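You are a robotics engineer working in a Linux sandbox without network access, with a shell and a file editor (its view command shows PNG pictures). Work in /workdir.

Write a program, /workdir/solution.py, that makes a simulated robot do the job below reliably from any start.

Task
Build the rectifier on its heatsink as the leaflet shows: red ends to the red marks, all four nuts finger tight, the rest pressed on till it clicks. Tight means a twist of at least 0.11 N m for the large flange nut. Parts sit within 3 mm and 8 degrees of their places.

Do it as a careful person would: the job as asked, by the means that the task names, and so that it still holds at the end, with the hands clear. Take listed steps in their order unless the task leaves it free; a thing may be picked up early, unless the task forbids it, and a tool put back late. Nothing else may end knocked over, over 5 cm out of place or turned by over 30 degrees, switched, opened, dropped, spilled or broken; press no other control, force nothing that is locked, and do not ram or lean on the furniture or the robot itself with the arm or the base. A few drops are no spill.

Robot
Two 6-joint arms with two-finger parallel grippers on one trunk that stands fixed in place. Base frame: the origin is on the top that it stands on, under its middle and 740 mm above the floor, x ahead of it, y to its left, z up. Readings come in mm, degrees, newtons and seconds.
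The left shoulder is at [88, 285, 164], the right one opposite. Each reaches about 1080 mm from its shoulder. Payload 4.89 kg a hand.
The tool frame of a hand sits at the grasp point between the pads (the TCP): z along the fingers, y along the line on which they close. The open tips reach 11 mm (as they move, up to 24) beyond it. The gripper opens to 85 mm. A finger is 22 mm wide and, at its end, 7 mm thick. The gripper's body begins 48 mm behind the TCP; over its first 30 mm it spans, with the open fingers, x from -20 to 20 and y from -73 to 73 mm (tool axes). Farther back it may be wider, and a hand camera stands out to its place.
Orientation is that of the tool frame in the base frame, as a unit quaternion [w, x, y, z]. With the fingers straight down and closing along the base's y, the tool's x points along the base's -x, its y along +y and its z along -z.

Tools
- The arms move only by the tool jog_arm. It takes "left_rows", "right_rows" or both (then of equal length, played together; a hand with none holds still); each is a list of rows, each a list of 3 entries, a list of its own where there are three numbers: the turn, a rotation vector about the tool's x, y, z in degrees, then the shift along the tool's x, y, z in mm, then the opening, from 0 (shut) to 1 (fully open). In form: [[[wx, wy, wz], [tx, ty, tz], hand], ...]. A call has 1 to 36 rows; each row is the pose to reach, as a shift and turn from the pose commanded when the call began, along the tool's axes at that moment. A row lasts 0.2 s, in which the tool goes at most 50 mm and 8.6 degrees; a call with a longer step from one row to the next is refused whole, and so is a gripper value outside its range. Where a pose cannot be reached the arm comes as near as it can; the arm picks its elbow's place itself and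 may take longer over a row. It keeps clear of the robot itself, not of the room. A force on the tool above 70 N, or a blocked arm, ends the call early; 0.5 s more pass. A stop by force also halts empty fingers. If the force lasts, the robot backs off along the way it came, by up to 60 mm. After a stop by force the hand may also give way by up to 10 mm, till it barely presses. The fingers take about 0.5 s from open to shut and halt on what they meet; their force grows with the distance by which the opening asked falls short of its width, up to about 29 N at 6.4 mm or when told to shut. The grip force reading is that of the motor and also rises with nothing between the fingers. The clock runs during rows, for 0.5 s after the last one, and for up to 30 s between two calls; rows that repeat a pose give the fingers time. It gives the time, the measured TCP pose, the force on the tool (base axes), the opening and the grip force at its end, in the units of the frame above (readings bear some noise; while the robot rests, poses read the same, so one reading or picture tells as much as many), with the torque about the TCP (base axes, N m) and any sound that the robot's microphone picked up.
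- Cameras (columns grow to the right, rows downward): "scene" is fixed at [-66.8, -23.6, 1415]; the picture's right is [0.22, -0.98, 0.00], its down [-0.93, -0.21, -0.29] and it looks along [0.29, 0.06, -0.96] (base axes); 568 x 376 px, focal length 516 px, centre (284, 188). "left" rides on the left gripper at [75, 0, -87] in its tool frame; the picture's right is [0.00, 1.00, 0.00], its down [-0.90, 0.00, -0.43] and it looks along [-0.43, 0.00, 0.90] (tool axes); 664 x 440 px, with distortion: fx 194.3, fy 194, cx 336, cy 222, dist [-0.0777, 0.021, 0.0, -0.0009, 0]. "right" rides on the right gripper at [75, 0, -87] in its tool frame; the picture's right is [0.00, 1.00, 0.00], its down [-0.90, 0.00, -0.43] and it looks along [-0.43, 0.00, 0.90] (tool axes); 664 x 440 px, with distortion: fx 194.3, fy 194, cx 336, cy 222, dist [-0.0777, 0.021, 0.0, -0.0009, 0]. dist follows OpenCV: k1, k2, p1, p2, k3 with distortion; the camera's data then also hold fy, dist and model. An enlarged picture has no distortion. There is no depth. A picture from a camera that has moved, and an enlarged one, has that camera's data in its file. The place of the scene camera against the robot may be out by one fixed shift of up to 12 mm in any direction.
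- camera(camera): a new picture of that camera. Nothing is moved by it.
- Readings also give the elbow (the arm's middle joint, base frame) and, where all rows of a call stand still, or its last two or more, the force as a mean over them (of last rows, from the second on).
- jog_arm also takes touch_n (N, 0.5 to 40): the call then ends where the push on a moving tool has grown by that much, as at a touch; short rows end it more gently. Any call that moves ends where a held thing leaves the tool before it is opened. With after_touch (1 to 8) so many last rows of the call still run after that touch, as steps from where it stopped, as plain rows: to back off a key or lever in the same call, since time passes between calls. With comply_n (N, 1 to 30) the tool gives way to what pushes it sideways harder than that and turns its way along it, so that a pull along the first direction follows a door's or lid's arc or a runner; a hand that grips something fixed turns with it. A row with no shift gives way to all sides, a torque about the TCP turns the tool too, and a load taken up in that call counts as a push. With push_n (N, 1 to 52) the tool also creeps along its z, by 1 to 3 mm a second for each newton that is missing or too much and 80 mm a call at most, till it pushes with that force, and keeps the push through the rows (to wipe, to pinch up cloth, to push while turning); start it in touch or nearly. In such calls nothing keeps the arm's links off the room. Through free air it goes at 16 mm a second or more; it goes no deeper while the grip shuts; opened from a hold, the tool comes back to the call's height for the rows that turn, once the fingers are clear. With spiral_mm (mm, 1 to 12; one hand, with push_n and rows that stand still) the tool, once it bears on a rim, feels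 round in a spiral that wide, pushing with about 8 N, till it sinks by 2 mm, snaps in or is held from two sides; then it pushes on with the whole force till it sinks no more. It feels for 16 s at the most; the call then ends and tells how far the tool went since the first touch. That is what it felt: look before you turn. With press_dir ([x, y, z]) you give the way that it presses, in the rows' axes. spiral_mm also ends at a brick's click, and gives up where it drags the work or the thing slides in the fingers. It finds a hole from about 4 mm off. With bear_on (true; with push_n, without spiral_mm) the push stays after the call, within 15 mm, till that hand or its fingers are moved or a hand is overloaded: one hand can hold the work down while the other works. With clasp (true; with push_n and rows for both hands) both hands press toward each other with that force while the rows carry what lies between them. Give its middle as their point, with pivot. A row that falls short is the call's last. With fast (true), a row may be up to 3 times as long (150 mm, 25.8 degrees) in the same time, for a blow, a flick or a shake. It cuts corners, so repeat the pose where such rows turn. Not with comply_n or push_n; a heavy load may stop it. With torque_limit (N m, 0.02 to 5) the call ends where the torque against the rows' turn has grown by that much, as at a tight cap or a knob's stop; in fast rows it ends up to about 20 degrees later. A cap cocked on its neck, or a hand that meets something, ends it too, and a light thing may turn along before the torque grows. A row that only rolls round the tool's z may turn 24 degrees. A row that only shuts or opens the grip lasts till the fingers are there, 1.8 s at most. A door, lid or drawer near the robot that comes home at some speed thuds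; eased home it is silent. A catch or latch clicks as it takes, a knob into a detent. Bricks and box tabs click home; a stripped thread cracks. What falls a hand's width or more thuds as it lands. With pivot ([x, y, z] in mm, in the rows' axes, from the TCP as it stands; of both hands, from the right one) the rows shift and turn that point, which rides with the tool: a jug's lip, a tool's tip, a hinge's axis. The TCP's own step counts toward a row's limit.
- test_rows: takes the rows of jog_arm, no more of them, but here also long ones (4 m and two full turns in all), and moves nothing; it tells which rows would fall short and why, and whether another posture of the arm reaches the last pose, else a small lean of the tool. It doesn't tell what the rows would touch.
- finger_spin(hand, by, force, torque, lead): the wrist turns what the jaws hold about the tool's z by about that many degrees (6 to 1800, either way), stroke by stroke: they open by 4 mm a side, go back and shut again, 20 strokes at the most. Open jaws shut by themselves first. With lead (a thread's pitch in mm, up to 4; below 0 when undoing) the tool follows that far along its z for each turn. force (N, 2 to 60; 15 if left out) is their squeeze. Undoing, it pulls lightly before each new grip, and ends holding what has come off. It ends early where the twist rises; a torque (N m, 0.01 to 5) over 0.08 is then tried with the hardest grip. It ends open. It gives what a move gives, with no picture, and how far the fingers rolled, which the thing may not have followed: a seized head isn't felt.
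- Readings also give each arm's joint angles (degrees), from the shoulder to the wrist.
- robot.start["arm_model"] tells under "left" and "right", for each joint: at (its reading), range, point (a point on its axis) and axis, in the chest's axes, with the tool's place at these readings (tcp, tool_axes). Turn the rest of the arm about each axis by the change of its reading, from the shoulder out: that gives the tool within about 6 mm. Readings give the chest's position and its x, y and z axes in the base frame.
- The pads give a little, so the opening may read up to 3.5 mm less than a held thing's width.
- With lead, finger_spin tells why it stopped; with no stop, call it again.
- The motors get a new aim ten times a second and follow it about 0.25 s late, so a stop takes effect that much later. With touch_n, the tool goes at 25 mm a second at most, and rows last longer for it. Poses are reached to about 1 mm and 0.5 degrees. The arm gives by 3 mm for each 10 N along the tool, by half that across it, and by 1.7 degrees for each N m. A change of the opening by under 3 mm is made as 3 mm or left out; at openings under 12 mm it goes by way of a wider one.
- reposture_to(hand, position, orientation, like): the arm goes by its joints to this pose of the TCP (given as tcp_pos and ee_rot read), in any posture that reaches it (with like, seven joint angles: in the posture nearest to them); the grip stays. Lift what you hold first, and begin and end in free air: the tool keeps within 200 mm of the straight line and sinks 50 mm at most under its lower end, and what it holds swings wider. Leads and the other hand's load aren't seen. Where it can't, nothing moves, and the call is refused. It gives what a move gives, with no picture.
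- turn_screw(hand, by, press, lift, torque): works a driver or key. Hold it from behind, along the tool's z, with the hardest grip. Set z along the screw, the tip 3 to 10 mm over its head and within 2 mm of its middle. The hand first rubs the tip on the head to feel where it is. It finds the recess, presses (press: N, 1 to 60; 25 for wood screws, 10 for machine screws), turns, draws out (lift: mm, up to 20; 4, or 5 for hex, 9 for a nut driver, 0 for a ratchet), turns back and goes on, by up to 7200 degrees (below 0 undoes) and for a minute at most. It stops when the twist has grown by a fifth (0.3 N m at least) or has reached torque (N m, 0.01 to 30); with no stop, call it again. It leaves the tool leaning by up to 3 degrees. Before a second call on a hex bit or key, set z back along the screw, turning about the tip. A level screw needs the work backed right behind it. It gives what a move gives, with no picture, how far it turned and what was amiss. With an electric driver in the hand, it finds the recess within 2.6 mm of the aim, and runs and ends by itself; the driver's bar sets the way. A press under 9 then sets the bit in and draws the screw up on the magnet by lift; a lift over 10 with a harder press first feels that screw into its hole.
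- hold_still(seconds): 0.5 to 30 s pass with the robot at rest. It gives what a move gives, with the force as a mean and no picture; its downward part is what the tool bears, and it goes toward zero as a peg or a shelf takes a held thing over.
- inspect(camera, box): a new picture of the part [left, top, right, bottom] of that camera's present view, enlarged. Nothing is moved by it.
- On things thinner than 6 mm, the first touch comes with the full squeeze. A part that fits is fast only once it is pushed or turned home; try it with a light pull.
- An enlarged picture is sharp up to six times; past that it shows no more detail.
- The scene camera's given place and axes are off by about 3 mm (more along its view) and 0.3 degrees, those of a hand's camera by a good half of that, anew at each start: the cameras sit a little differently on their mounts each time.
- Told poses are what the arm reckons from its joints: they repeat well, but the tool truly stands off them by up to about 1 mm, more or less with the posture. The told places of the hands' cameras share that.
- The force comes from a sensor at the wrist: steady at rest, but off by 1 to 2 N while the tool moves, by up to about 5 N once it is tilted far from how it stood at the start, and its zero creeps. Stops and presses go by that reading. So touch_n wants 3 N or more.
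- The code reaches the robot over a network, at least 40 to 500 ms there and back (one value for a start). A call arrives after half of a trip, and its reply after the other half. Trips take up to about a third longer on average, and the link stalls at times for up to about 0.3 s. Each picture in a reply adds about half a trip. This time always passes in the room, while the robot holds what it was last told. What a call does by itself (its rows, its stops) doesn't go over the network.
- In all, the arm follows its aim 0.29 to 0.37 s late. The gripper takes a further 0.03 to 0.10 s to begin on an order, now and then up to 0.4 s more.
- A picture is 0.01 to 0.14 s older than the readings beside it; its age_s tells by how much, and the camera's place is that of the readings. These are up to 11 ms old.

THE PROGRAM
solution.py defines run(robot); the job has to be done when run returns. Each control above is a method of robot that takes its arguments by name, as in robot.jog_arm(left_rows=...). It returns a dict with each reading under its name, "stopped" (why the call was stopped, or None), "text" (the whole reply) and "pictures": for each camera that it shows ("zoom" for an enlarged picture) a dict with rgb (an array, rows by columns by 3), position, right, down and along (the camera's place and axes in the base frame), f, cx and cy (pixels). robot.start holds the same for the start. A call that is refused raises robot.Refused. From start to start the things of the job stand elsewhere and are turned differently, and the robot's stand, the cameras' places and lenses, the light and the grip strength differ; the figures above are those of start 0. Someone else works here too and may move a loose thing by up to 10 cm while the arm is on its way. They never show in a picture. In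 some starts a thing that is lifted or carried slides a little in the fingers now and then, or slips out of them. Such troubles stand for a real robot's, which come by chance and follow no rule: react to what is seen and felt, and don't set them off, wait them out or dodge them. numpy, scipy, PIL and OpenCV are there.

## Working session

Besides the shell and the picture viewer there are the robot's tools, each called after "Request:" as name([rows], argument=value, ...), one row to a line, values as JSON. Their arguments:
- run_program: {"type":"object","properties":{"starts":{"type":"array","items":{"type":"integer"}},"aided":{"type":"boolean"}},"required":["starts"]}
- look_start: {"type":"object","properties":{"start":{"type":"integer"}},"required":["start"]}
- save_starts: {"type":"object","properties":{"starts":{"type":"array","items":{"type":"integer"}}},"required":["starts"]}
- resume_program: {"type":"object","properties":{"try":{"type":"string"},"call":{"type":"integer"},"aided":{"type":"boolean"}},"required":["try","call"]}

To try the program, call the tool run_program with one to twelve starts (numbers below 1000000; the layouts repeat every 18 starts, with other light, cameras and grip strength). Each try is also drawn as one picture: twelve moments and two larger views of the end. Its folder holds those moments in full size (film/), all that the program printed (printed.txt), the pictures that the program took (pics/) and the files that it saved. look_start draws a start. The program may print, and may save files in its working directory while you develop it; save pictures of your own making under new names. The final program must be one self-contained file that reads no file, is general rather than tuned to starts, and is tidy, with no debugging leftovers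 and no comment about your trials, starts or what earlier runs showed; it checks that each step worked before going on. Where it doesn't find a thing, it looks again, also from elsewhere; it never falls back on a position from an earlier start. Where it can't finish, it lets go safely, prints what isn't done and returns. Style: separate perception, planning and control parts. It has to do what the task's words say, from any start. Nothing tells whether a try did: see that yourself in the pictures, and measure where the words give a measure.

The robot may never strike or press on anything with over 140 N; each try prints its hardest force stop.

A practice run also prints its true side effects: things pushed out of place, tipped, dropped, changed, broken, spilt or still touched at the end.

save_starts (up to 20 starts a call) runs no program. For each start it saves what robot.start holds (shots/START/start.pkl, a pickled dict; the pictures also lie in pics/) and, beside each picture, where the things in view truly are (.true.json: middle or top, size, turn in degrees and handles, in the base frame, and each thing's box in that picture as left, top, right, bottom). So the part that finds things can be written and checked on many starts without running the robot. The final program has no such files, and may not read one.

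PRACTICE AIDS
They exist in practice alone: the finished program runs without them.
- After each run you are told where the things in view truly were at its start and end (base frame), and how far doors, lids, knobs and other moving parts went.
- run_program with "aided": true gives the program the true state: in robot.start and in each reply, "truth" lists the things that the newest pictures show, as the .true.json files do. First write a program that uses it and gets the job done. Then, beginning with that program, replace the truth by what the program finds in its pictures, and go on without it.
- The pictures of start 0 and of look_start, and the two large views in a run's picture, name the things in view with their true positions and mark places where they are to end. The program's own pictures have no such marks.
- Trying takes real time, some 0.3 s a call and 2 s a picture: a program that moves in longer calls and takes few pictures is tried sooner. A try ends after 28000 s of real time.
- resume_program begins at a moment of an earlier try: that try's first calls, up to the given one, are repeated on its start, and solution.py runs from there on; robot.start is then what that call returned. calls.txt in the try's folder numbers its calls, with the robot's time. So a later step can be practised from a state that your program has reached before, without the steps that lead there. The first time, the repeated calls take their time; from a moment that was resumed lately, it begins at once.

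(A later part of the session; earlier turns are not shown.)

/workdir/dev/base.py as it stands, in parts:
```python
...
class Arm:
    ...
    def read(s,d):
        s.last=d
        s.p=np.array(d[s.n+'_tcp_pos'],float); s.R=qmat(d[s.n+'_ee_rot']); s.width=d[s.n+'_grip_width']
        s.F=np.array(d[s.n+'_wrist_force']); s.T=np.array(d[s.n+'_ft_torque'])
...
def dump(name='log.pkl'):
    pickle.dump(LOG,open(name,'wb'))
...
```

```bash
cd /workdir; cat > dev/t1.py <<'EOF'
import pickle,numpy as np,cv2,json
from PIL import Image
def proj(p,P):
    A=np.array([p['right'],p['down'],p['along']]).T
    q=(P-p['position'])@A; z=np.maximum(q[...,2],1e-3); x=q[...,0]/z;y=q[...,1]/z
    if 'dist' in p:
        k1,k2,p1,p2,k3=p['dist']; r2=np.minimum(x*x+y*y,9);k=1+k1*r2+k2*r2*r2
        x,y=x*k+2*p1*x*y+p2*(r2+2*x*x),y*k+p1*(r2+2*y*y)+2*p2*x*y
    return p['cx']+p['f']*x-.5,p['cy']+p.get('fy',p['f'])*y-.5
ims=[]
for s in [0,1,5,7,9,13]:
    d=pickle.load(open(f'shots/{s}/start.pkl','rb'))
    hs={0:(315,125),1:(315,25),5:(315,125),7:(215,25),9:(265,275),13:(265,-25)}[s]
    X,Y=np.meshgrid(np.arange(600,-500,-3.),np.arange(900,-900,-3.),indexing='ij')
    P=np.stack([X+hs[0],Y+hs[1],0*X],-1)
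    p=d['pictures']['scene' if s in(0,5,7,9) else 'left']; u,v=proj(p,P)
    im=cv2.remap(p['rgb'],u.astype('f4'),v.astype('f4'),cv2.INTER_LINEAR)
    for k in range(-900,900,100):
        cv2.line(im,(int((900-k)/3),0),(int((900-k)/3),8),(255,255,0)); cv2.line(im,(0,int((600-k)/3)),(8,int((600-k)/3)),(255,255,0))
    cv2.circle(im,(300,200),3,(255,0,255))
    ims.append(im)
Image.fromarray(np.vstack([np.hstack(ims[i:i+2]) for i in (0,2,4)])).save('v/a.png')
for s in range(18):
    a=pickle.load(open(f'shots/{s}/start.pkl','rb'));b=pickle.load(open(f'shots/{s+18}/start.pkl','rb'))
    ta=json.load(open(f'shots/{s}/pics/000_scene.true.json'))['things'];tb=json.load(open(f'shots/{s+18}/pics/000_scene.true.json'))['things']
    print(s,a['left_tcp_pos'],b['left_tcp_pos'],a['pictures']['scene']['position'],b['pictures']['scene']['position'],b['pictures']['left']['f'],b['pictures']['left']['rgb'].shape,(np.array(b['pictures']['left']['position'])-b['left_tcp_pos']).round(1),ta[0]['centre'],tb[0]['centre'])
EOF
python3 dev/t1.py
```

```text
0 [563.8, 387.0, 297.5] [604.0, 367.4, 330.4] [ -66.8  -23.6 1415. ] [  62.4 -658.   547.2] 194.3 (440, 664, 3) [-74.9   0.4  87.4] [389.0, 455.0, 32.0] [389.0, 455.0, 32.0]
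1 [514.3, 224.8, 317.7] [534.0, 267.0, 357.7] [  27.7  162.  1053. ] [ -23.2  189.5 1035.8] 194.3 (440, 664, 3) [-75.5   0.4  87.4] [450.0, 380.0, 21.0] [450.0, 380.0, 21.0]
2 [544.2, 136.6, 334.1] [558.6, 49.4, 349.0] [-241.6  636.1  750.6] [  18.8 -248.  1156.6] 194.3 (440, 664, 3) [-74.7   0.   87.3] [226.0, 363.0, 21.0] [226.0, 363.0, 21.0]
3 [556.8, 66.3, 328.6] [560.2, -29.6, 331.7] [-110.6 -820.4  807.1] [ -93.9  -86.6 1093.8] 194.3 (440, 664, 3) [-75.4   0.2  87.5] [155.0, 137.0, 21.0] [155.0, 137.0, 21.0]
4 [480.4, 551.8, 329.3] [358.7, 474.8, 268.4] [  63.4  216.  1046.8] [   4.8  191.2 1032.1] 194.3 (440, 664, 3) [-74.8   0.4  87.4] [267.0, 536.0, 21.0] [267.0, 536.0, 21.0]
5 [551.3, 419.7, 366.0] [482.4, 373.8, 277.0] [  64.6  -42.1 1120.3] [  65.7 -714.5  525.1] 194.3 (440, 664, 3) [-75.1  -0.3  87.6] [150.0, 120.0, 21.0] [150.0, 120.0, 21.0]
6 [560.1, -32.9, 309.6] [560.5, -27.0, 323.2] [ 1.000e-01 -8.114e+02  7.305e+02] [  57.7 -144.7 1068.2] 194.3 (440, 664, 3) [-75.4   0.2  87.7] [486.0, 219.0, 21.0] [486.0, 219.0, 21.0]
7 [548.7, 401.4, 274.2] [443.2, 344.3, 352.9] [ -66.3  -32.1 1069.7] [ -16.    53.9 1092. ] 194.3 (440, 664, 3) [-75.8  -0.4  87.1] [52.0, 139.0, 21.0] [52.0, 139.0, 21.0]
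8 [406.7, 503.9, 329.5] [283.9, 763.1, 290.3] [-3.0000e-01  7.4400e+01  1.0339e+03] [-287.5 -287.7 1122.3] 194.3 (440, 664, 3) [-74.8  -0.2  87.3] [244.0, 656.0, 21.0] [244.0, 656.0, 21.0]
9 [350.3, 898.1, 303.3] [351.1, 886.7, 341.0] [-113.6   55.1  836.6] [  30.1 -186.1  952.3] 194.3 (440, 664, 3) [-75.2   0.2  87.2] [240.0, 461.0, 30.0] [240.0, 461.0, 30.0]
10 [578.8, 216.0, 340.5] [550.5, 110.1, 306.6] [ -11.6 -104.5 1082.8] [ -50.9  -84.1 1135.5] 194.3 (440, 664, 3) [-75.7  -0.1  87.3] [178.0, 293.0, 21.0] [178.0, 293.0, 21.0]
11 [589.1, 153.1, 290.4] [642.5, 83.2, 279.0] [  97.2  217.9 1028.6] [  54.7 -219.4  999.5] 194.3 (440, 664, 3) [-75.2   0.3  87.5] [262.0, 223.0, 21.0] [262.0, 223.0, 21.0]
12 [532.0, 177.0, 325.3] [669.4, 289.7, 280.5] [  77.5 -446.7  895.1] [  70.   -64.1 1109.7] 194.3 (440, 664, 3) [-74.1  -0.6  87.2] [470.0, 91.0, 28.0] [470.0, 91.0, 28.0]
13 [555.5, 76.3, 351.3] [551.9, 100.2, 303.4] [  50.5 -903.8  363.6] [  32.4   58.9 1055.2] 194.3 (440, 664, 3) [-75.3  -0.1  87.4] [334.0, 334.0, 21.0] [334.0, 334.0, 21.0]
14 [520.5, 209.7, 325.1] [594.9, 225.5, 356.1] [ 121.7 -904.5  398.3] [  98.8 -783.   676.5] 194.3 (440, 664, 3) [-74.6  -0.8  87.3] [236.0, 241.0, 21.0] [236.0, 241.0, 21.0]
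15 [559.2, 337.7, 320.5] [579.4, 362.3, 362.6] [  40.1  -80.  1060.3] [-297.1 -453.2  768.1] 194.3 (440, 664, 3) [-74.9   0.5  87.4] [408.0, 175.0, 21.0] [408.0, 175.0, 21.0]
16 [555.0, 223.8, 335.7] [627.2, 301.1, 340.5] [  62.4 -113.7 1071.3] [  19.6 -709.6  462.9] 194.3 (440, 664, 3) [-75.3   0.1  87.5] [296.0, 297.0, 41.0] [296.0, 297.0, 41.0]
17 [547.3, 256.8, 275.0] [505.0, 244.9, 316.6] [ -95.2 -110.2 1023.4] [  69.  -696.   626.5] 194.3 (440, 664, 3) [-75.   -0.2  87.2] [332.0, 278.0, 35.0] [332.0, 278.0, 35.0]
```

View /workdir/v/a.png

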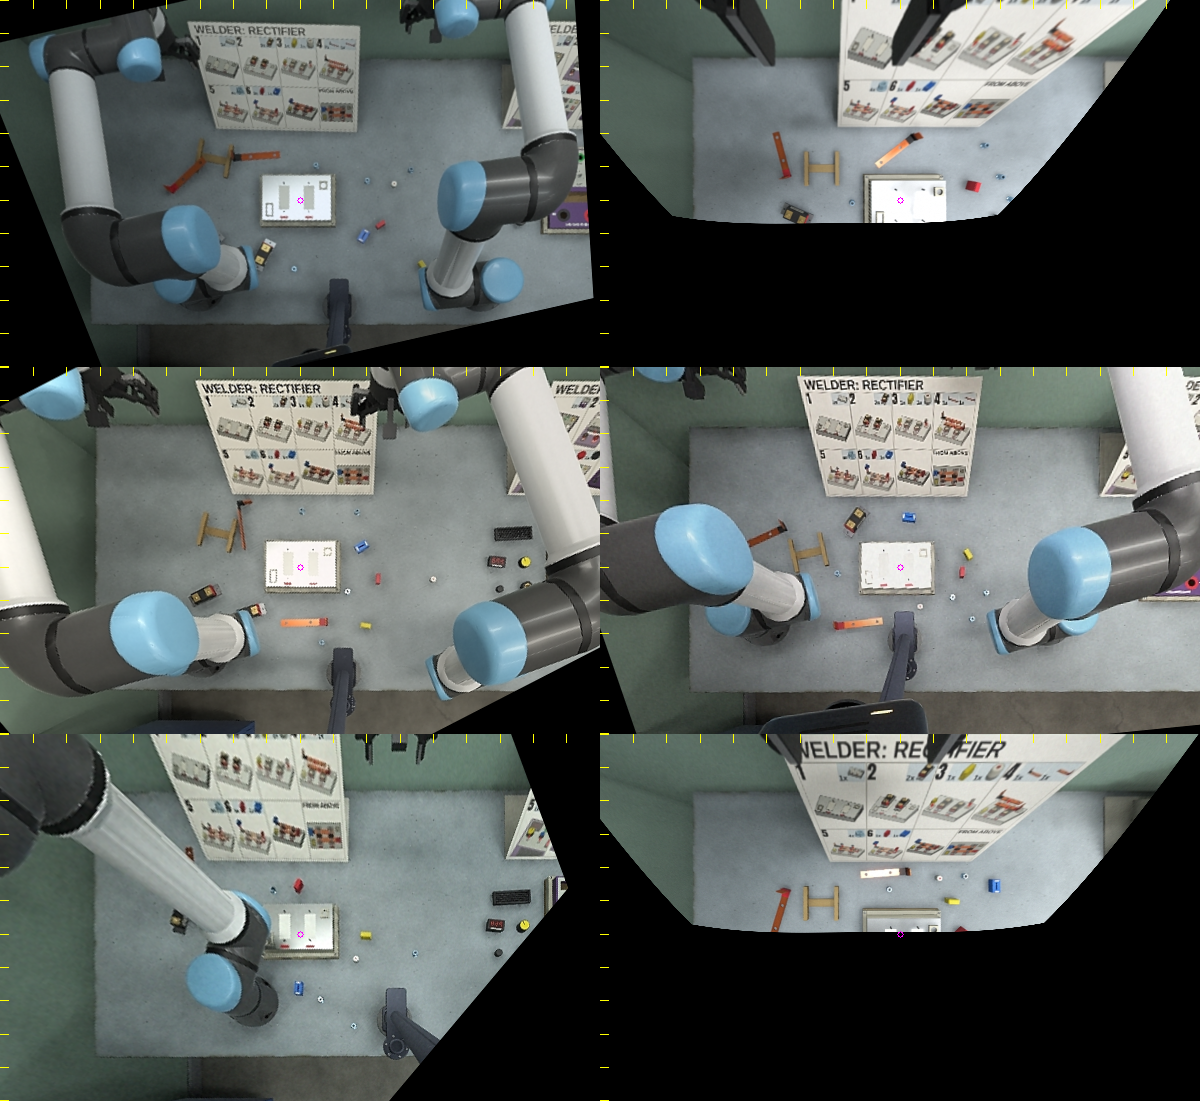

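```bash
cd /workdir; mkdir -p src; cat > src/00_head.py <<'EOF'
"""Builds the welder's rectifier on its heatsink, in the order of the leaflet.

Lengths are in mm, angles in degrees, poses are 4 x 4 matrices in the base frame.
The file has five parts: shapes, perception, planning, control and the job itself.
"""
import itertools
import math

import cv2
import numpy as np
from scipy.spatial import ConvexHull
from scipy.spatial.transform import Rotation

X, Y, Z = np.eye(3)


def unit(v):
    v = np.asarray(v, float)
    return v / np.linalg.norm(v, axis=-1, keepdims=True)


def turn(vector):
    """Rotation matrix of a rotation vector in degrees."""
    return Rotation.from_rotvec(np.asarray(vector, float), degrees=True).as_matrix()


def turn_vector(matrix):
    return Rotation.from_matrix(matrix[:3, :3]).as_rotvec(degrees=True)


def pose(position=(0, 0, 0), rotation=None):
    result = np.eye(4)
    result[:3, 3] = position
    if rotation is not None:
        result[:3, :3] = rotation
    return result


def inverse(frame):
    return pose(-frame[:3, :3].T @ frame[:3, 3], frame[:3, :3].T)


def apply(frame, points):
    return np.asarray(points, float) @ frame[:3, :3].T + frame[:3, 3]


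def shifted(frame, offset):
    return pose(frame[:3, 3] + offset, frame[:3, :3])


def angle_between(a, b):
    return math.degrees(math.acos(np.clip(unit(a) @ unit(b), -1, 1)))


def wrap(angle, period=360.0):
    return (angle + period / 2) % period - period / 2


def heading(vector):
    return math.degrees(math.atan2(vector[1], vector[0]))


def gap(a, b):
    """Distance and angle between two poses."""
    return (np.linalg.norm(a[:3, 3] - b[:3, 3]),
            np.linalg.norm(turn_vector(a[:3, :3].T @ b[:3, :3])))


EOF
cat > src/10_shapes.py <<'EOF'
# ======================================================================================
# Shapes: the parts as convex solids, flat marks and holes
# ======================================================================================

class Solid:
    """A convex solid of one colour, with its faces and edges."""

    def __init__(self, points, colour, drawn=True):
        self.points, self.colour, self.drawn = np.asarray(points, float), colour, drawn
        planes = []
        for plane in ConvexHull(self.points).equations:
            if not any(np.abs(plane - known).max() < 1e-4 for known in planes):
                planes.append(plane)
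        self.planes = np.array(planes)
        self.faces, sides = [], {}
        for number, plane in enumerate(self.planes):
            corners = np.flatnonzero(np.abs(self.points @ plane[:3] + plane[3]) < 1e-3)
            spokes = self.points[corners] - self.points[corners].mean(0)
            across = np.cross(plane[:3], spokes[0])
            corners = corners[np.argsort(np.arctan2(spokes @ across, spokes @ spokes[0]))]
            self.faces.append(corners)
            for a, b in zip(corners, np.roll(corners, -1)):
                sides.setdefault((min(a, b), max(a, b)), []).append(number)
        self.edges = [(a, b, *pair) for (a, b), pair in sides.items() if len(pair) == 2]

    def hides(self, points, eye):
        """Which of the points lie behind this solid, seen from the eye."""
        depth = points @ self.planes[:, :3].T + self.planes[:, 3] + 0.04
        slope = (self.planes[:, :3] @ eye + self.planes[:, 3] + 0.04) - depth
        crossing = -depth / np.where(np.abs(slope) < 1e-9, 1e-9, slope)
        enter = np.where(slope < 0, crossing, 0).max(1)
        leave = np.where(slope >= 0, crossing, 1).min(1)
        return enter < leave


class Mark:
    """A convex outline on a face that looks up (or down); with a depth, the rim of a hole."""

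    def __init__(self, outline, z, colour=None, depth=0.0, facing=1):
        self.points = np.c_[outline, np.full(len(outline), float(z))]
        self.colour, self.depth, self.normal = colour, depth, facing * Z

    def shows(self, points, eye):
        """Which points at the bottom of the hole are seen through its mouth."""
        share = (self.points[0, 2] - points[:, 2]) / (eye[2] - points[:, 2])
        through = points[:, :2] + share[:, None] * (eye[:2] - points[:, :2])
        corner = self.points[:, :2]
        side = np.roll(corner, -1, 0) - corner
        inward = unit(np.c_[-side[:, 1], side[:, 0]])
        return (through @ inward.T - (corner * inward).sum(1)).min(1) > 0.15


def block(xs, ys, zs, colour, bevel=0.0, drawn=True):
    middle = np.array([np.mean(xs), np.mean(ys), np.mean(zs)])
    half = np.abs([xs[1] - xs[0], ys[1] - ys[0], zs[1] - zs[0]]) / 2
    signs = np.array(list(itertools.product((-1, 1), repeat=3)))
    halves = [half - bevel * (1 - axis) for axis in np.eye(3)] if bevel else [half]
    return Solid(np.vstack([middle + signs * h for h in halves]), colour, drawn)


def circle(radius, x=0.0, y=0.0, sides=24):
    angles = np.arange(sides) * 2 * np.pi / sides
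    return np.c_[x + radius * np.cos(angles), y + radius * np.sin(angles)]


def oblong(width, length, x=0.0, y=0.0):
    return np.array([[-1, -1], [1, -1], [1, 1], [-1, 1]]) * [width / 2, length / 2] + [x, y]


def turned(profile, colour, x=0.0, y=0.0, sides=24):
    """A solid of revolution from (radius, height) pairs."""
    return Solid(np.vstack([np.c_[circle(r, x, y, sides), np.full(sides, z)]
                            for r, z in profile]), colour)


class Shape:
    """Solids and marks in one frame, with points sampled along all their edges."""

    def __init__(self, solids, marks=(), spacing=1.5):
        self.solids, self.marks = list(solids), list(marks)
        corners, edges = [], []
        for solid in self.solids:
            first = len(corners)
            corners.extend(solid.points)
            if solid.drawn:
                edges += [(first + a, first + b, solid.planes[f, :3], solid.planes[g, :3], -1)
                          for a, b, f, g in solid.edges]
        for number, mark in enumerate(self.marks):
            for sunk in {0.0, mark.depth}:
                first, count = len(corners), len(mark.points)
                corners.extend(mark.points - sunk * mark.normal)
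                edges += [(first + k, first + (k + 1) % count, mark.normal, mark.normal,
                           number if sunk else -1) for k in range(count)]
        self.corners = np.array(corners)
        samples = []
        for a, b, *rest in edges:
            count = max(1, round(np.linalg.norm(self.corners[a] - self.corners[b]) / spacing))
            samples += [(a, b, (k + 0.5) / count, *rest) for k in range(count)]
        self.start, self.end, self.share, self.left, self.right, self.hole = (
            np.array(column) for column in zip(*samples))
        run = self.corners[self.end] - self.corners[self.start]
        self.points = self.corners[self.start] + self.share[:, None] * run
        self.tangents = unit(run)
        self.sharp = ((self.left * self.right).sum(1) < 0.9) | np.all(self.left == self.right, 1)
        self.hull = self.corners[ConvexHull(self.corners).vertices]
        self.low, self.high = self.hull.min(0), self.hull.max(0)
        self.middle = (self.low + self.high) / 2
        self.radius = np.linalg.norm(self.hull - self.middle, axis=1).max()

    def hides(self, points, eye):
        hidden = np.zeros(len(points), bool)
        for solid in self.solids:
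            hidden |= solid.hides(points, eye)
        return hidden

    def visible(self, eye):
        """Numbers of the edge samples that can be seen from the eye (in the shape's frame)."""
        sight = unit(eye - self.points)
        left, right = (self.left * sight).sum(1) > 0.02, (self.right * sight).sum(1) > 0.02
        seen = np.flatnonzero(np.where(self.sharp, left | right, left ^ right)
                              & (np.abs((self.tangents * sight).sum(1)) < 0.97))
        tested = self.points[seen]
        clear = np.ones(len(seen), bool)
        for number in set(self.hole[seen]) - {-1}:
            inside, mark = self.hole[seen] == number, self.marks[number]
            clear[inside] = mark.shows(tested[inside], eye)
            tested[inside] += mark.depth * mark.normal
        return seen[clear & ~self.hides(tested, eye)]


EOF
cat > src/20_view.py <<'EOF'
# ======================================================================================
# Perception: pictures, colours and the fitting of shapes
# ======================================================================================

class View:
    """One picture and its camera. `mount` corrects the told place of the camera."""

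    def __init__(self, picture, mount=None, tool=None, opening=None):
        self.rgb = np.ascontiguousarray(picture["rgb"])
        self.height, self.width = self.rgb.shape[:2]
        axes = np.array([picture["right"], picture["down"], picture["along"]], float).T
        self.told = pose(picture["position"], Rotation.from_matrix(axes).as_matrix())
        self.mount = np.eye(4) if mount is None else mount
        self.focal = np.array([picture["f"], picture.get("fy", picture["f"])], float)
        self.centre = np.array([picture["cx"], picture["cy"]], float) - 0.5
        self.distortion = picture.get("dist")
        self.tool, self.opening = tool, opening
        self.smooth = cv2.GaussianBlur(self.rgb.astype(np.float32), (0, 0), 0.8)

    @property
    def camera(self):
        return self.told @ self.mount

    @property
    def eye(self):
        return self.camera[:3, 3]

    def project(self, points):
        local = apply(inverse(self.camera), points)
        flat = local[..., :2] / np.maximum(local[..., 2:], 1.0)
        if self.distortion is not None:
            flat = distort(flat, self.distortion)
        return flat * self.focal + self.centre

    def ray(self, pixels):
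        flat = (np.asarray(pixels, float) - self.centre) / self.focal
        if self.distortion is not None:
            seen = flat.copy()
            for _ in range(12):
                flat = flat + 0.7 * (seen - distort(flat, self.distortion))
        return np.concatenate([flat, np.ones_like(flat[..., :1])], -1) @ self.camera[:3, :3].T

    def on_level(self, pixels, z):
        """The points at height z that show at these pixels."""
        ray = self.ray(pixels)
        return self.eye + ray * (z - self.eye[2]) / np.minimum(ray[..., 2:], -1e-6)

    def contains(self, pixels, margin=0):
        return ((pixels >= margin) & (pixels <= np.array([self.width, self.height]) - 1 - margin)).all(-1)

    def scale(self, point):
        """Pixels per mm at a point."""
        return self.focal[0] / max(apply(inverse(self.camera), point)[2], 1.0)


def distort(flat, coefficients):
    k1, k2, p1, p2, k3 = coefficients
    x, y = flat[..., 0], flat[..., 1]
    r2 = np.minimum(x * x + y * y, 9.0)
    gain = 1 + r2 * (k1 + r2 * (k2 + r2 * k3))
    return np.stack([x * gain + 2 * p1 * x * y + p2 * (r2 + 2 * x * x),
                     y * gain + p1 * (r2 + 2 * y * y) + 2 * p2 * x * y], -1)


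def lookup(image, pixels):
    """Bilinear values of an image at pixels of shape (rows, columns, 2)."""
    return cv2.remap(image, pixels.astype(np.float32), None, cv2.INTER_LINEAR,
                     borderMode=cv2.BORDER_REPLICATE)


class EdgeMatch:
    """The edges of a shape at a pose, paired with the nearest edges of one picture."""

    def __init__(self, view, shape, where, reach, covers=()):
        self.view = view
        index = shape.visible(apply(inverse(where), view.eye))
        points = apply(where, shape.points[index])
        pixels = view.project(points)
        keep = view.contains(pixels, 3)
        for cover, cover_pose in covers:
            back = inverse(cover_pose)
            keep[keep] = ~cover.hides(apply(back, points[keep]), apply(back, view.eye))
        self.index, self.points, pixels = index[keep], points[keep], pixels[keep]
        self.count = len(self.index)
        self.offset = self.strength = np.zeros(0)
        self.normals = self.targets = np.zeros((0, 2))
        if not self.count:
            return
        ahead = view.project(self.points + 0.2 * shape.tangents[self.index] @ where[:3, :3].T)
        along = unit(ahead - pixels)
        self.normals = np.c_[-along[:, 1], along[:, 0]]
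        self.offset, self.strength = self._search(pixels, along, reach)
        self.targets = pixels + self.offset[:, None] * self.normals

    def _search(self, pixels, along, reach):
        steps = np.arange(-math.ceil(reach) - 2, math.ceil(reach) + 3)
        line = pixels[:, None] + steps[:, None] * self.normals[:, None]
        profile = np.mean([lookup(self.view.smooth, line + k * along[:, None])
                           for k in (-2, 0, 2)], 0)
        slope = np.linalg.norm(profile[:, 2:] - profile[:, :-2], axis=2)
        level = profile.mean(2)
        before, peak, after = slope[:, :-2], slope[:, 1:-1], slope[:, 2:]
        contrast = peak / (level[:, 2:-2] + 40.0)
        steps = steps[2:-2]
        merit = (np.sqrt(np.minimum(contrast, 0.25)) * ((peak >= before) & (peak > after))
                 * (contrast > 0.03) * np.exp(-0.5 * (steps / (0.6 * reach + 0.5)) ** 2))
        rows, best = np.arange(len(pixels)), merit.argmax(1)
        before, peak, after = before[rows, best], peak[rows, best], after[rows, best]
        fine = 0.5 * (after - before) / np.maximum(2 * peak - before - after, 1e-6)
        strength = np.clip(contrast[rows, best] / 0.15, 0, 1) * (merit[rows, best] > 0)
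        return steps[best] + np.clip(fine, -0.5, 0.5), strength

    def weights(self, reach):
        return self.strength * np.clip(1 - (self.offset / (1.2 * reach)) ** 2, 0, 1) ** 2

    def gradients(self):
        """How each pixel moves along its normal as its point moves in the camera's frame."""
        local = apply(inverse(self.view.camera), self.points)
        depth = local[:, 2:]
        sideways = self.normals * self.view.focal / depth
        return local, np.c_[sideways, -(sideways * local[:, :2] / depth).sum(1)]

    def pose_jacobian(self, pivot):
        push = self.gradients()[1] @ self.view.camera[:3, :3].T
        return np.c_[push, np.radians(np.cross(self.points - pivot, push))]

    def mount_jacobian(self):
        local, push = self.gradients()
        return -np.c_[push, np.radians(np.cross(local, push))]


def nudged(where, step, pivot):
    """A pose shifted by step[:3] and turned by step[3:] about the pivot."""
    rotation = turn(step[3:])
    return pose(pivot + step[:3] + rotation @ (where[:3, 3] - pivot), rotation @ where[:3, :3])


EOF
cat > dev/lib.py <<'EOF'
import glob,pickle,json,sys,time
from PIL import Image
for _f in sorted(glob.glob('/workdir/src/*.py')):
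    exec(compile(open(_f).read(),_f,'exec'))
np.set_printoptions(precision=2,suppress=True,linewidth=200)
def overlay(view,items,scale=1,covers=()):
    im=cv2.resize(view.rgb,None,fx=scale,fy=scale,interpolation=cv2.INTER_CUBIC) if scale!=1 else view.rgb.copy()
    for shape,T in items:
        m=EdgeMatch(view,shape,T,2,covers)
        for p,o,s in zip(view.project(m.points),m.offset,m.strength):
            c=(0,255,0) if s>0.1 and abs(o)<1.2 else (255,0,255)
            cv2.circle(im,tuple(int(round(v*16)) for v in ((p+.5)*scale-.5)),16,c,-1,cv2.LINE_AA,4)
    return im
def sheet(ims,out,cols=3,scale=0.7,labels=None,rot=True):
    from PIL import ImageDraw
    w,h=int(664*scale),int(441*scale)
    W=Image.new('RGB',(w*cols,h*((len(ims)+cols-1)//cols)))
    for k,p in enumerate(ims):
        im=Image.fromarray(p)
        if rot: im=im.rotate(180)
        s=min(w/im.width,h/im.height); im=im.resize((int(im.width*s),int(im.height*s)),Image.LANCZOS)
        ImageDraw.Draw(im).text((3,3),str(labels[k]) if labels else str(k),fill=(255,255,0))
        W.paste(im,((k%cols)*w,(k//cols)*h))
    W.save('/workdir/v/'+out)
def loadpic(path):
    p=json.load(open(path[:-4]+'.json')); p['rgb']=np.array(Image.open(path).convert('RGB')); return p
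def flat(x,y,yaw,z=0): return pose((x,y,z),turn((0,0,yaw)))
def bundle(groups,mount=None,reaches=(14,10,8,6,5,4,3,3,2,2,2),free_mount=True,view_sigma=0.3,verbose=True):
    """groups: list of dict(make=fn(params)->Shape, params=dict, fixed=set, pose=T, views=[View], sig=6 sigmas)"""
    mount=np.eye(4) if mount is None else mount
    for g in groups:
        g.setdefault('p0',dict(g['params'])); g.setdefault('T0',g['pose'].copy())
        for v in g['views']:
            if not hasattr(v,'told0'): v.told0=v.told.copy()
    for it,reach in enumerate(reaches):
        rows=[];n=6;off=[]
        for g in groups:
            g['keys']=[k for k in g['params'] if k not in g.get('fixed',())] if it>=g.get('wait',2) else []
            off.append(n); n+=6+len(g['keys'])+3*len(g['views'])
        H=np.zeros((n,n)); b=np.zeros(n)
        ms=np.array([1.7]*3+[.17]*3) if free_mount else np.full(6,1e-4)
        H[:6,:6]+=np.diag(1/ms**2)
        if free_mount: b[:6]-=np.r_[mount[:3,3],turn_vector(mount)]/ms**2
        for g,o in zip(groups,off):
            sh=g['make'](g['params']); g['shape']=sh; K=g['keys']; T=g['pose']
            D=[]
            for k in K:
                q=dict(g['params']); q[k]+=0.01
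                dc=(g['make'](q).corners-sh.corners)/0.01
                D.append((dc[sh.start]*(1-sh.share[:,None])+dc[sh.end]*sh.share[:,None])@T[:3,:3].T)
            sig=np.array(g.get('sig',[3,3,.7,.1,.1,3])); e=np.r_[T[:3,3]-g['T0'][:3,3],turn_vector(T[:3,:3]@g['T0'][:3,:3].T)]
            H[o:o+6,o:o+6]+=np.diag(1/sig**2); b[o:o+6]-=e/sig**2
            for j,k in enumerate(K):
                H[o+6+j,o+6+j]+=1/1.0**2; b[o+6+j]-=(g['params'][k]-g['p0'][k])/1.0**2
            g['res']=[]
            for vi,v in enumerate(g['views']):
                v.mount=mount; m=EdgeMatch(v,sh,T,reach); ov=o+6+len(K)+3*vi
                H[ov:ov+3,ov:ov+3]+=np.eye(3)/view_sigma**2; b[ov:ov+3]-=(v.told[:3,3]-v.told0[:3,3])/view_sigma**2
                if not m.count: continue
                J=np.zeros((m.count,n)); J[:,:6]=m.mount_jacobian(); Jp=m.pose_jacobian(T[:3,3]); J[:,o:o+6]=Jp; J[:,ov:ov+3]=-Jp[:,:3]
                for j in range(len(K)): J[:,o+6+j]=(Jp[:,:3]*D[j][m.index]).sum(1)
                w=m.weights(reach)/max(1,reach/2)**2*0.3
                H+=J.T@(J*w[:,None]); b+=J.T@(w*m.offset)
                g['res'].append(round(float(((np.abs(m.offset)<1)&(m.strength>0.1)).mean()),2))
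        x=np.linalg.solve(H,b); C=np.sqrt(np.diag(np.linalg.inv(H)))
        mount=mount@pose(x[:3],turn(x[3:6]))
        for g,o in zip(groups,off):
            g['pose']=nudged(g['pose'],x[o:o+6],g['pose'][:3,3]); K=g['keys']
            g['sd']={k:C[o+6+j] for j,k in enumerate(K)}
            for j,k in enumerate(K): g['params'][k]+=x[o+6+j]
            for vi,v in enumerate(g['views']):
                ov=o+6+len(K)+3*vi; v.told=shifted(v.told,x[ov:ov+3]); v.mount=mount
    if verbose:
        print('mount',mount[:3,3],turn_vector(mount))
        for g in groups:
            print(g.get('name'),g['pose'][:3,3],turn_vector(g['pose']),g['res'])
            print('   ',', '.join(f"{k}={g['params'][k]:.2f}({g['sd'].get(k,0):.2f})" for k in g['params']))
            if verbose>1: print('    view shifts',[list((v.told[:3,3]-v.told0[:3,3]).round(1).tolist()) for v in g['views']])
    return mount
def ortho(view,T,z,xr,yr,res=0.2):
    Xg,Yg=np.meshgrid(np.arange(xr[0],xr[1],res),np.arange(yr[1],yr[0],-res))
    P=apply(T,np.stack([Xg,Yg,np.full_like(Xg,z)],-1))
    im=cv2.remap(view.rgb,view.project(P).astype('f4'),None,cv2.INTER_LINEAR)
    for k in range(int(np.ceil(xr[0]/10))*10,int(xr[1])+1,10):
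        c=int((k-xr[0])/res); cv2.line(im,(c,0),(c,8),(255,255,0)); cv2.putText(im,str(k),(c-8,20),0,0.33,(255,255,0))
    for k in range(int(np.ceil(yr[0]/10))*10,int(yr[1])+1,10):
        r=int((yr[1]-k)/res); cv2.line(im,(0,r),(8,r),(255,255,0)); cv2.putText(im,str(k),(10,r+4),0,0.33,(255,255,0))
    return im
EOF
cat > dev/t2.py <<'EOF'
exec(open('/workdir/dev/lib.py').read())
L=pickle.load(open('runs/005_start1/log.pkl','rb'))
print([(i,p['tag']) for i,p in enumerate(L) if p['tag']=='sink'])
a=ortho(View(L[17]),flat(315,25,-90),48,(-110,110),(-75,75),0.2)
b=ortho(View(L[11]),flat(164,-39,76),25,(-55,55),(-25,25),0.2)
c=ortho(View(L[11]),flat(164,-39,76),3,(-55,55),(-25,25),0.2)
d=ortho(View(L[0]),flat(460,41,-52),2,(-110,110),(-20,20),0.2)
Image.fromarray(np.vstack([a,np.hstack([b,c]),d])).save('v/a.png')
EOF
python3 dev/t2.py
```

```text
[(17, 'sink'), (18, 'sink'), (19, 'sink'), (20, 'sink'), (21, 'sink'), (22, 'sink'), (23, 'sink'), (24, 'sink'), (25, 'sink'), (26, 'sink'), (27, 'sink'), (28, 'sink'), (29, 'sink'), (30, 'sink'), (31, 'sink'), (32, 'sink'), (33, 'sink'), (34, 'sink'), (35, 'sink')]
```

View /workdir/v/a.png

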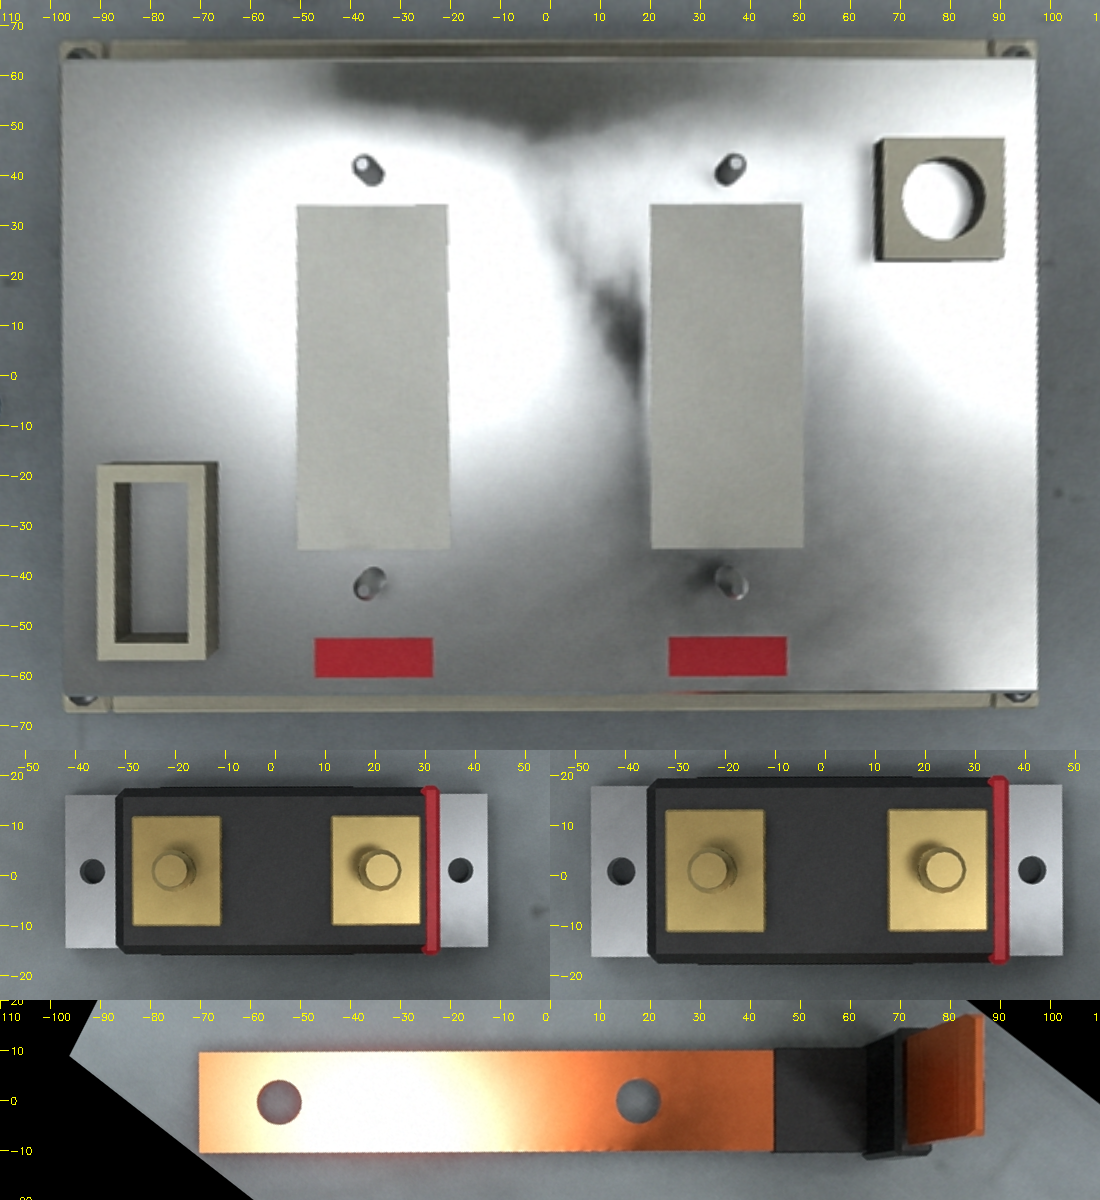

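```bash
cd /workdir; cat > dev/t3.py <<'EOF'
exec(open('/workdir/dev/lib.py').read())
L=pickle.load(open('runs/005_start1/log.pkl','rb'))
def sink(p):
    z=p['z']
    S=[block((-p['w'],p['w']),(-p['l'],p['l']),(z-p['t'],z),'metal'),
       block((p['cx']-p['cow'],p['cx']+p['cow']),(p['cy']-p['col'],p['cy']+p['col']),(z,z+p['ch']),'beige'),
       block((p['sx']-p['so'],p['sx']+p['so']),(p['sy']-p['so'],p['sy']+p['so']),(z,z+p['sh']),'beige')]
    M=[Mark(oblong(2*p['ciw'],2*p['cil'],p['cx'],p['cy']),z+p['ch'],depth=p['ch']),Mark(circle(p['sr'],p['sx'],p['sy']),z+p['sh'],depth=p['sh'])]
    for s in(-1,1):
        M+=[Mark(oblong(p['mw'],p['ml'],s*p['px'],p['my']),z+.05),Mark(oblong(p['pw'],p['pl'],s*p['px']),z+.05)]
        for t in(-1,1): S.append(turned([(p['pr'],z),(p['pr'],z+p['ph1']),(p['pr2'],z+p['ph'])],'metal',s*p['px'],t*p['py'],12))
    return Shape(S,M,2.5)
def module(p):
    S=[block((-p['w'],p['w']),(-p['l'],p['l']),(0,p['t']),'metal'),block((-p['bw'],p['bw']),(-p['bl'],p['bl']),(p['t'],p['bh']),'black',p['bb']),
       block((-p['rw'],p['rw']),(p['r0'],p['r1']),(p['rz0'],p['rz1']),'red',0.6)]
    M=[]
    for s in(-1,1):
        S+=[block((-p['pw'],p['pw']),(s*p['py']-p['pl'],s*p['py']+p['pl']),(p['bh'],p['ph']),'brass'),turned([(p['sr'],p['ph']),(p['sr'],p['sh1']),(p['sr2'],p['sh'])],'brass',0,s*p['py'],16)]
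        M+=[Mark(circle(p['hr'],0,s*p['hy'],16),p['t'],depth=p['t'])]
    return Shape(S,M,2)
def link(p):
    w=p['w']
    tab=[(x,s*p['tw'],z) for x in(p['tx']-p['tt'],p['tx']+p['tt']) for s in(-1,1) for z in(p['ch'],p['th1'])]+[(x,s*p['tw2'],p['th']) for x in(p['tx']-p['tt2'],p['tx']+p['tt2']) for s in(-1,1)]
    S=[block((-70,p['s0']),(-w,w),(0,p['t']),'copper'),block((p['s0'],p['c0']),(-p['sw'],p['sw']),(0,p['st']),'black'),block((p['c0'],p['c1']),(-p['cw'],p['cw']),(0,p['ch']),'black',p['cb']),Solid(tab,'copper')]
    return Shape(S,[Mark(circle(p['hr'],p[k],0,20),p['t'],depth=p['t']) for k in('h0','h1')],2)
G=[dict(name='sink',make=sink,params=dict(z=43,w=100,l=65,t=4,cx=-80,cy=-37,cow=11.3,col=19.8,ciw=7.3,cil=15.8,ch=7,sx=80,sy=35,so=12.3,sh=6,sr=8.3,mw=24,ml=8,my=-57.5,px=36,pw=31,pl=70,py=41,pr=2.5,pr2=1.2,ph1=7,ph=10),fixed={'z','t'},pose=flat(315,25,-90),views=[View(L[i]) for i in range(17,36)],sig=[2,2,2,.1,.1,1]),
   dict(name='module',make=module,params=dict(w=17,l=47,t=3,bw=16,bl=32,bh=24,bb=1.5,rw=16.5,r0=-33.5,r1=-31,rz0=12,rz1=23,pw=11,pl=9,py=20,ph=25.5,sr=4,sr2=3,sh1=35,sh=36.5,hr=2.8,hy=41),pose=flat(164,-38.5,166),views=[View(L[i]) for i in range(11,17)]),
   dict(name='link',make=link,params=dict(w=10,t=2,s0=45,sw=10.2,st=2.4,c0=63,c1=70,cw=12,ch=16,cb=.8,tx=66.5,tt=1.5,tt2=.6,tw=10,tw2=9,th1=40,th=42,hr=4.5,h0=-54,h1=18),pose=flat(460,41,-52),views=[View(L[i]) for i in range(0,11)])]
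m=bundle(G,reaches=(16,14,12,10,8,6,5,4,3,3,2,2,2,2),verbose=2)
pickle.dump((m,[(g['name'],g['params'],g['pose']) for g in G]),open('dev/fit1.pkl','wb'))
ims=[overlay(G[a]['views'][b],[(G[a]['shape'],G[a]['pose'])]) for a,b in[(0,5),(0,7),(1,4),(1,5),(2,2),(2,4)]]
sheet(ims,'a.png',2,1)
EOF
time python3 dev/t3.py
```

```text
mount [-0.46  1.56 -0.77] [ 0.03 -0.17  0.05]
sink [315.67  24.38   3.  ] [  0.05  -0.12 -89.93] [0.81, 0.84, 0.61, 0.86, 0.89, 0.91, 0.91, 0.84, 0.85, 0.83, 0.8, 0.82, 0.81, 0.9, 0.8, 0.87, 0.83, 0.87, 0.79]
    z=43.00(0.00), w=99.05(0.21), l=64.08(0.14), t=4.00(0.00), cx=-78.08(0.17), cy=-36.01(0.09), cow=10.56(0.04), col=19.06(0.05), ciw=7.20(0.04), cil=15.71(0.05), ch=7.98(0.06), sx=78.02(0.17), sy=34.97(0.09), so=12.00(0.03), sh=6.02(0.07), sr=8.18(0.03), mw=24.01(0.11), ml=8.03(0.05), my=-57.02(0.13), px=36.05(0.08), pw=31.04(0.07), pl=70.00(0.16), py=40.99(0.09), pr=2.59(0.02), pr2=1.06(0.03), ph1=7.98(0.15), ph=10.99(0.08)
    view shifts [[-0.1, 0.2, 0.0], [-0.1, 0.2, 0.1], [0.4, 0.1, -0.3], [0.0, 0.2, 0.1], [-0.2, -0.3, -0.2], [-0.2, -0.1, -0.1], [-0.2, -0.2, -0.0], [-0.2, -0.1, -0.1], [0.1, 0.1, -0.0], [0.1, 0.2, 0.1], [0.1, 0.0, 0.1], [0.1, 0.1, -0.2], [0.0, -0.1, 0.1], [-0.0, -0.0, 0.1], [-0.1, -0.1, 0.1], [-0.0, -0.1, 0.0], [0.3, -0.2, 0.0], [-0.1, 0.0, -0.0], [0.1, 0.0, 0.2]]
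module [164.1  -39.53  -0.15] [ -0.07  -0.05 166.08] [0.84, 0.65, 0.83, 0.8, 0.68, 0.68]
    w=16.97(0.05), l=47.00(0.13), t=4.95(0.12), bw=16.91(0.05), bl=32.91(0.09), bh=24.98(0.15), bb=1.95(0.03), rw=17.06(0.06), r0=-33.06(0.09), r1=-31.78(0.09), rz0=11.61(0.20), rz1=24.04(0.15), pw=10.85(0.04), pl=8.77(0.03), py=20.09(0.05), ph=25.43(0.15), sr=3.05(0.03), sr2=3.00(1.00), sh1=36.46(0.17), sh=36.50(1.00), hr=2.84(0.04), hy=41.04(0.11)
    view shifts [[-0.0, -0.1, -0.0], [0.0, 0.1, 0.2], [-0.0, 0.0, -0.1], [0.0, -0.1, -0.1], [0.1, 0.1, 0.0], [-0.1, -0.0, 0.0]]
link [460.67  40.26   0.25] [ -0.07  -0.16 -51.94] [0.86, 0.9, 0.89, 0.88, 0.86, 0.95, 0.93, 0.87, 0.87, 0.94, 0.84]
    w=10.01(0.03), t=2.90(0.06), s0=44.98(0.25), sw=10.44(0.04), st=3.05(0.08), c0=63.50(0.29), c1=70.51(0.31), cw=11.99(0.04), ch=17.81(0.09), cb=1.00(0.03), tx=66.97(0.30), tt=1.54(0.02), tt2=0.03(0.04), tw=10.02(0.03), tw2=8.52(0.11), th1=40.33(0.14), th=42.41(0.13), hr=4.55(0.03), h0=-53.96(0.10), h1=18.03(0.20)
    view shifts [[0.0, 0.1, -0.1], [0.0, -0.0, -0.0], [0.1, 0.0, 0.0], [-0.1, 0.1, 0.1], [-0.0, 0.1, 0.1], [-0.1, 0.0, -0.2], [0.2, -0.1, -0.1], [-0.3, 0.0, -0.0], [-0.2, -0.1, 0.0], [0.2, -0.1, 0.2], [0.1, -0.0, -0.1]]
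real	0m16.580s
user	0m22.284s
sys	0m0.296s
```

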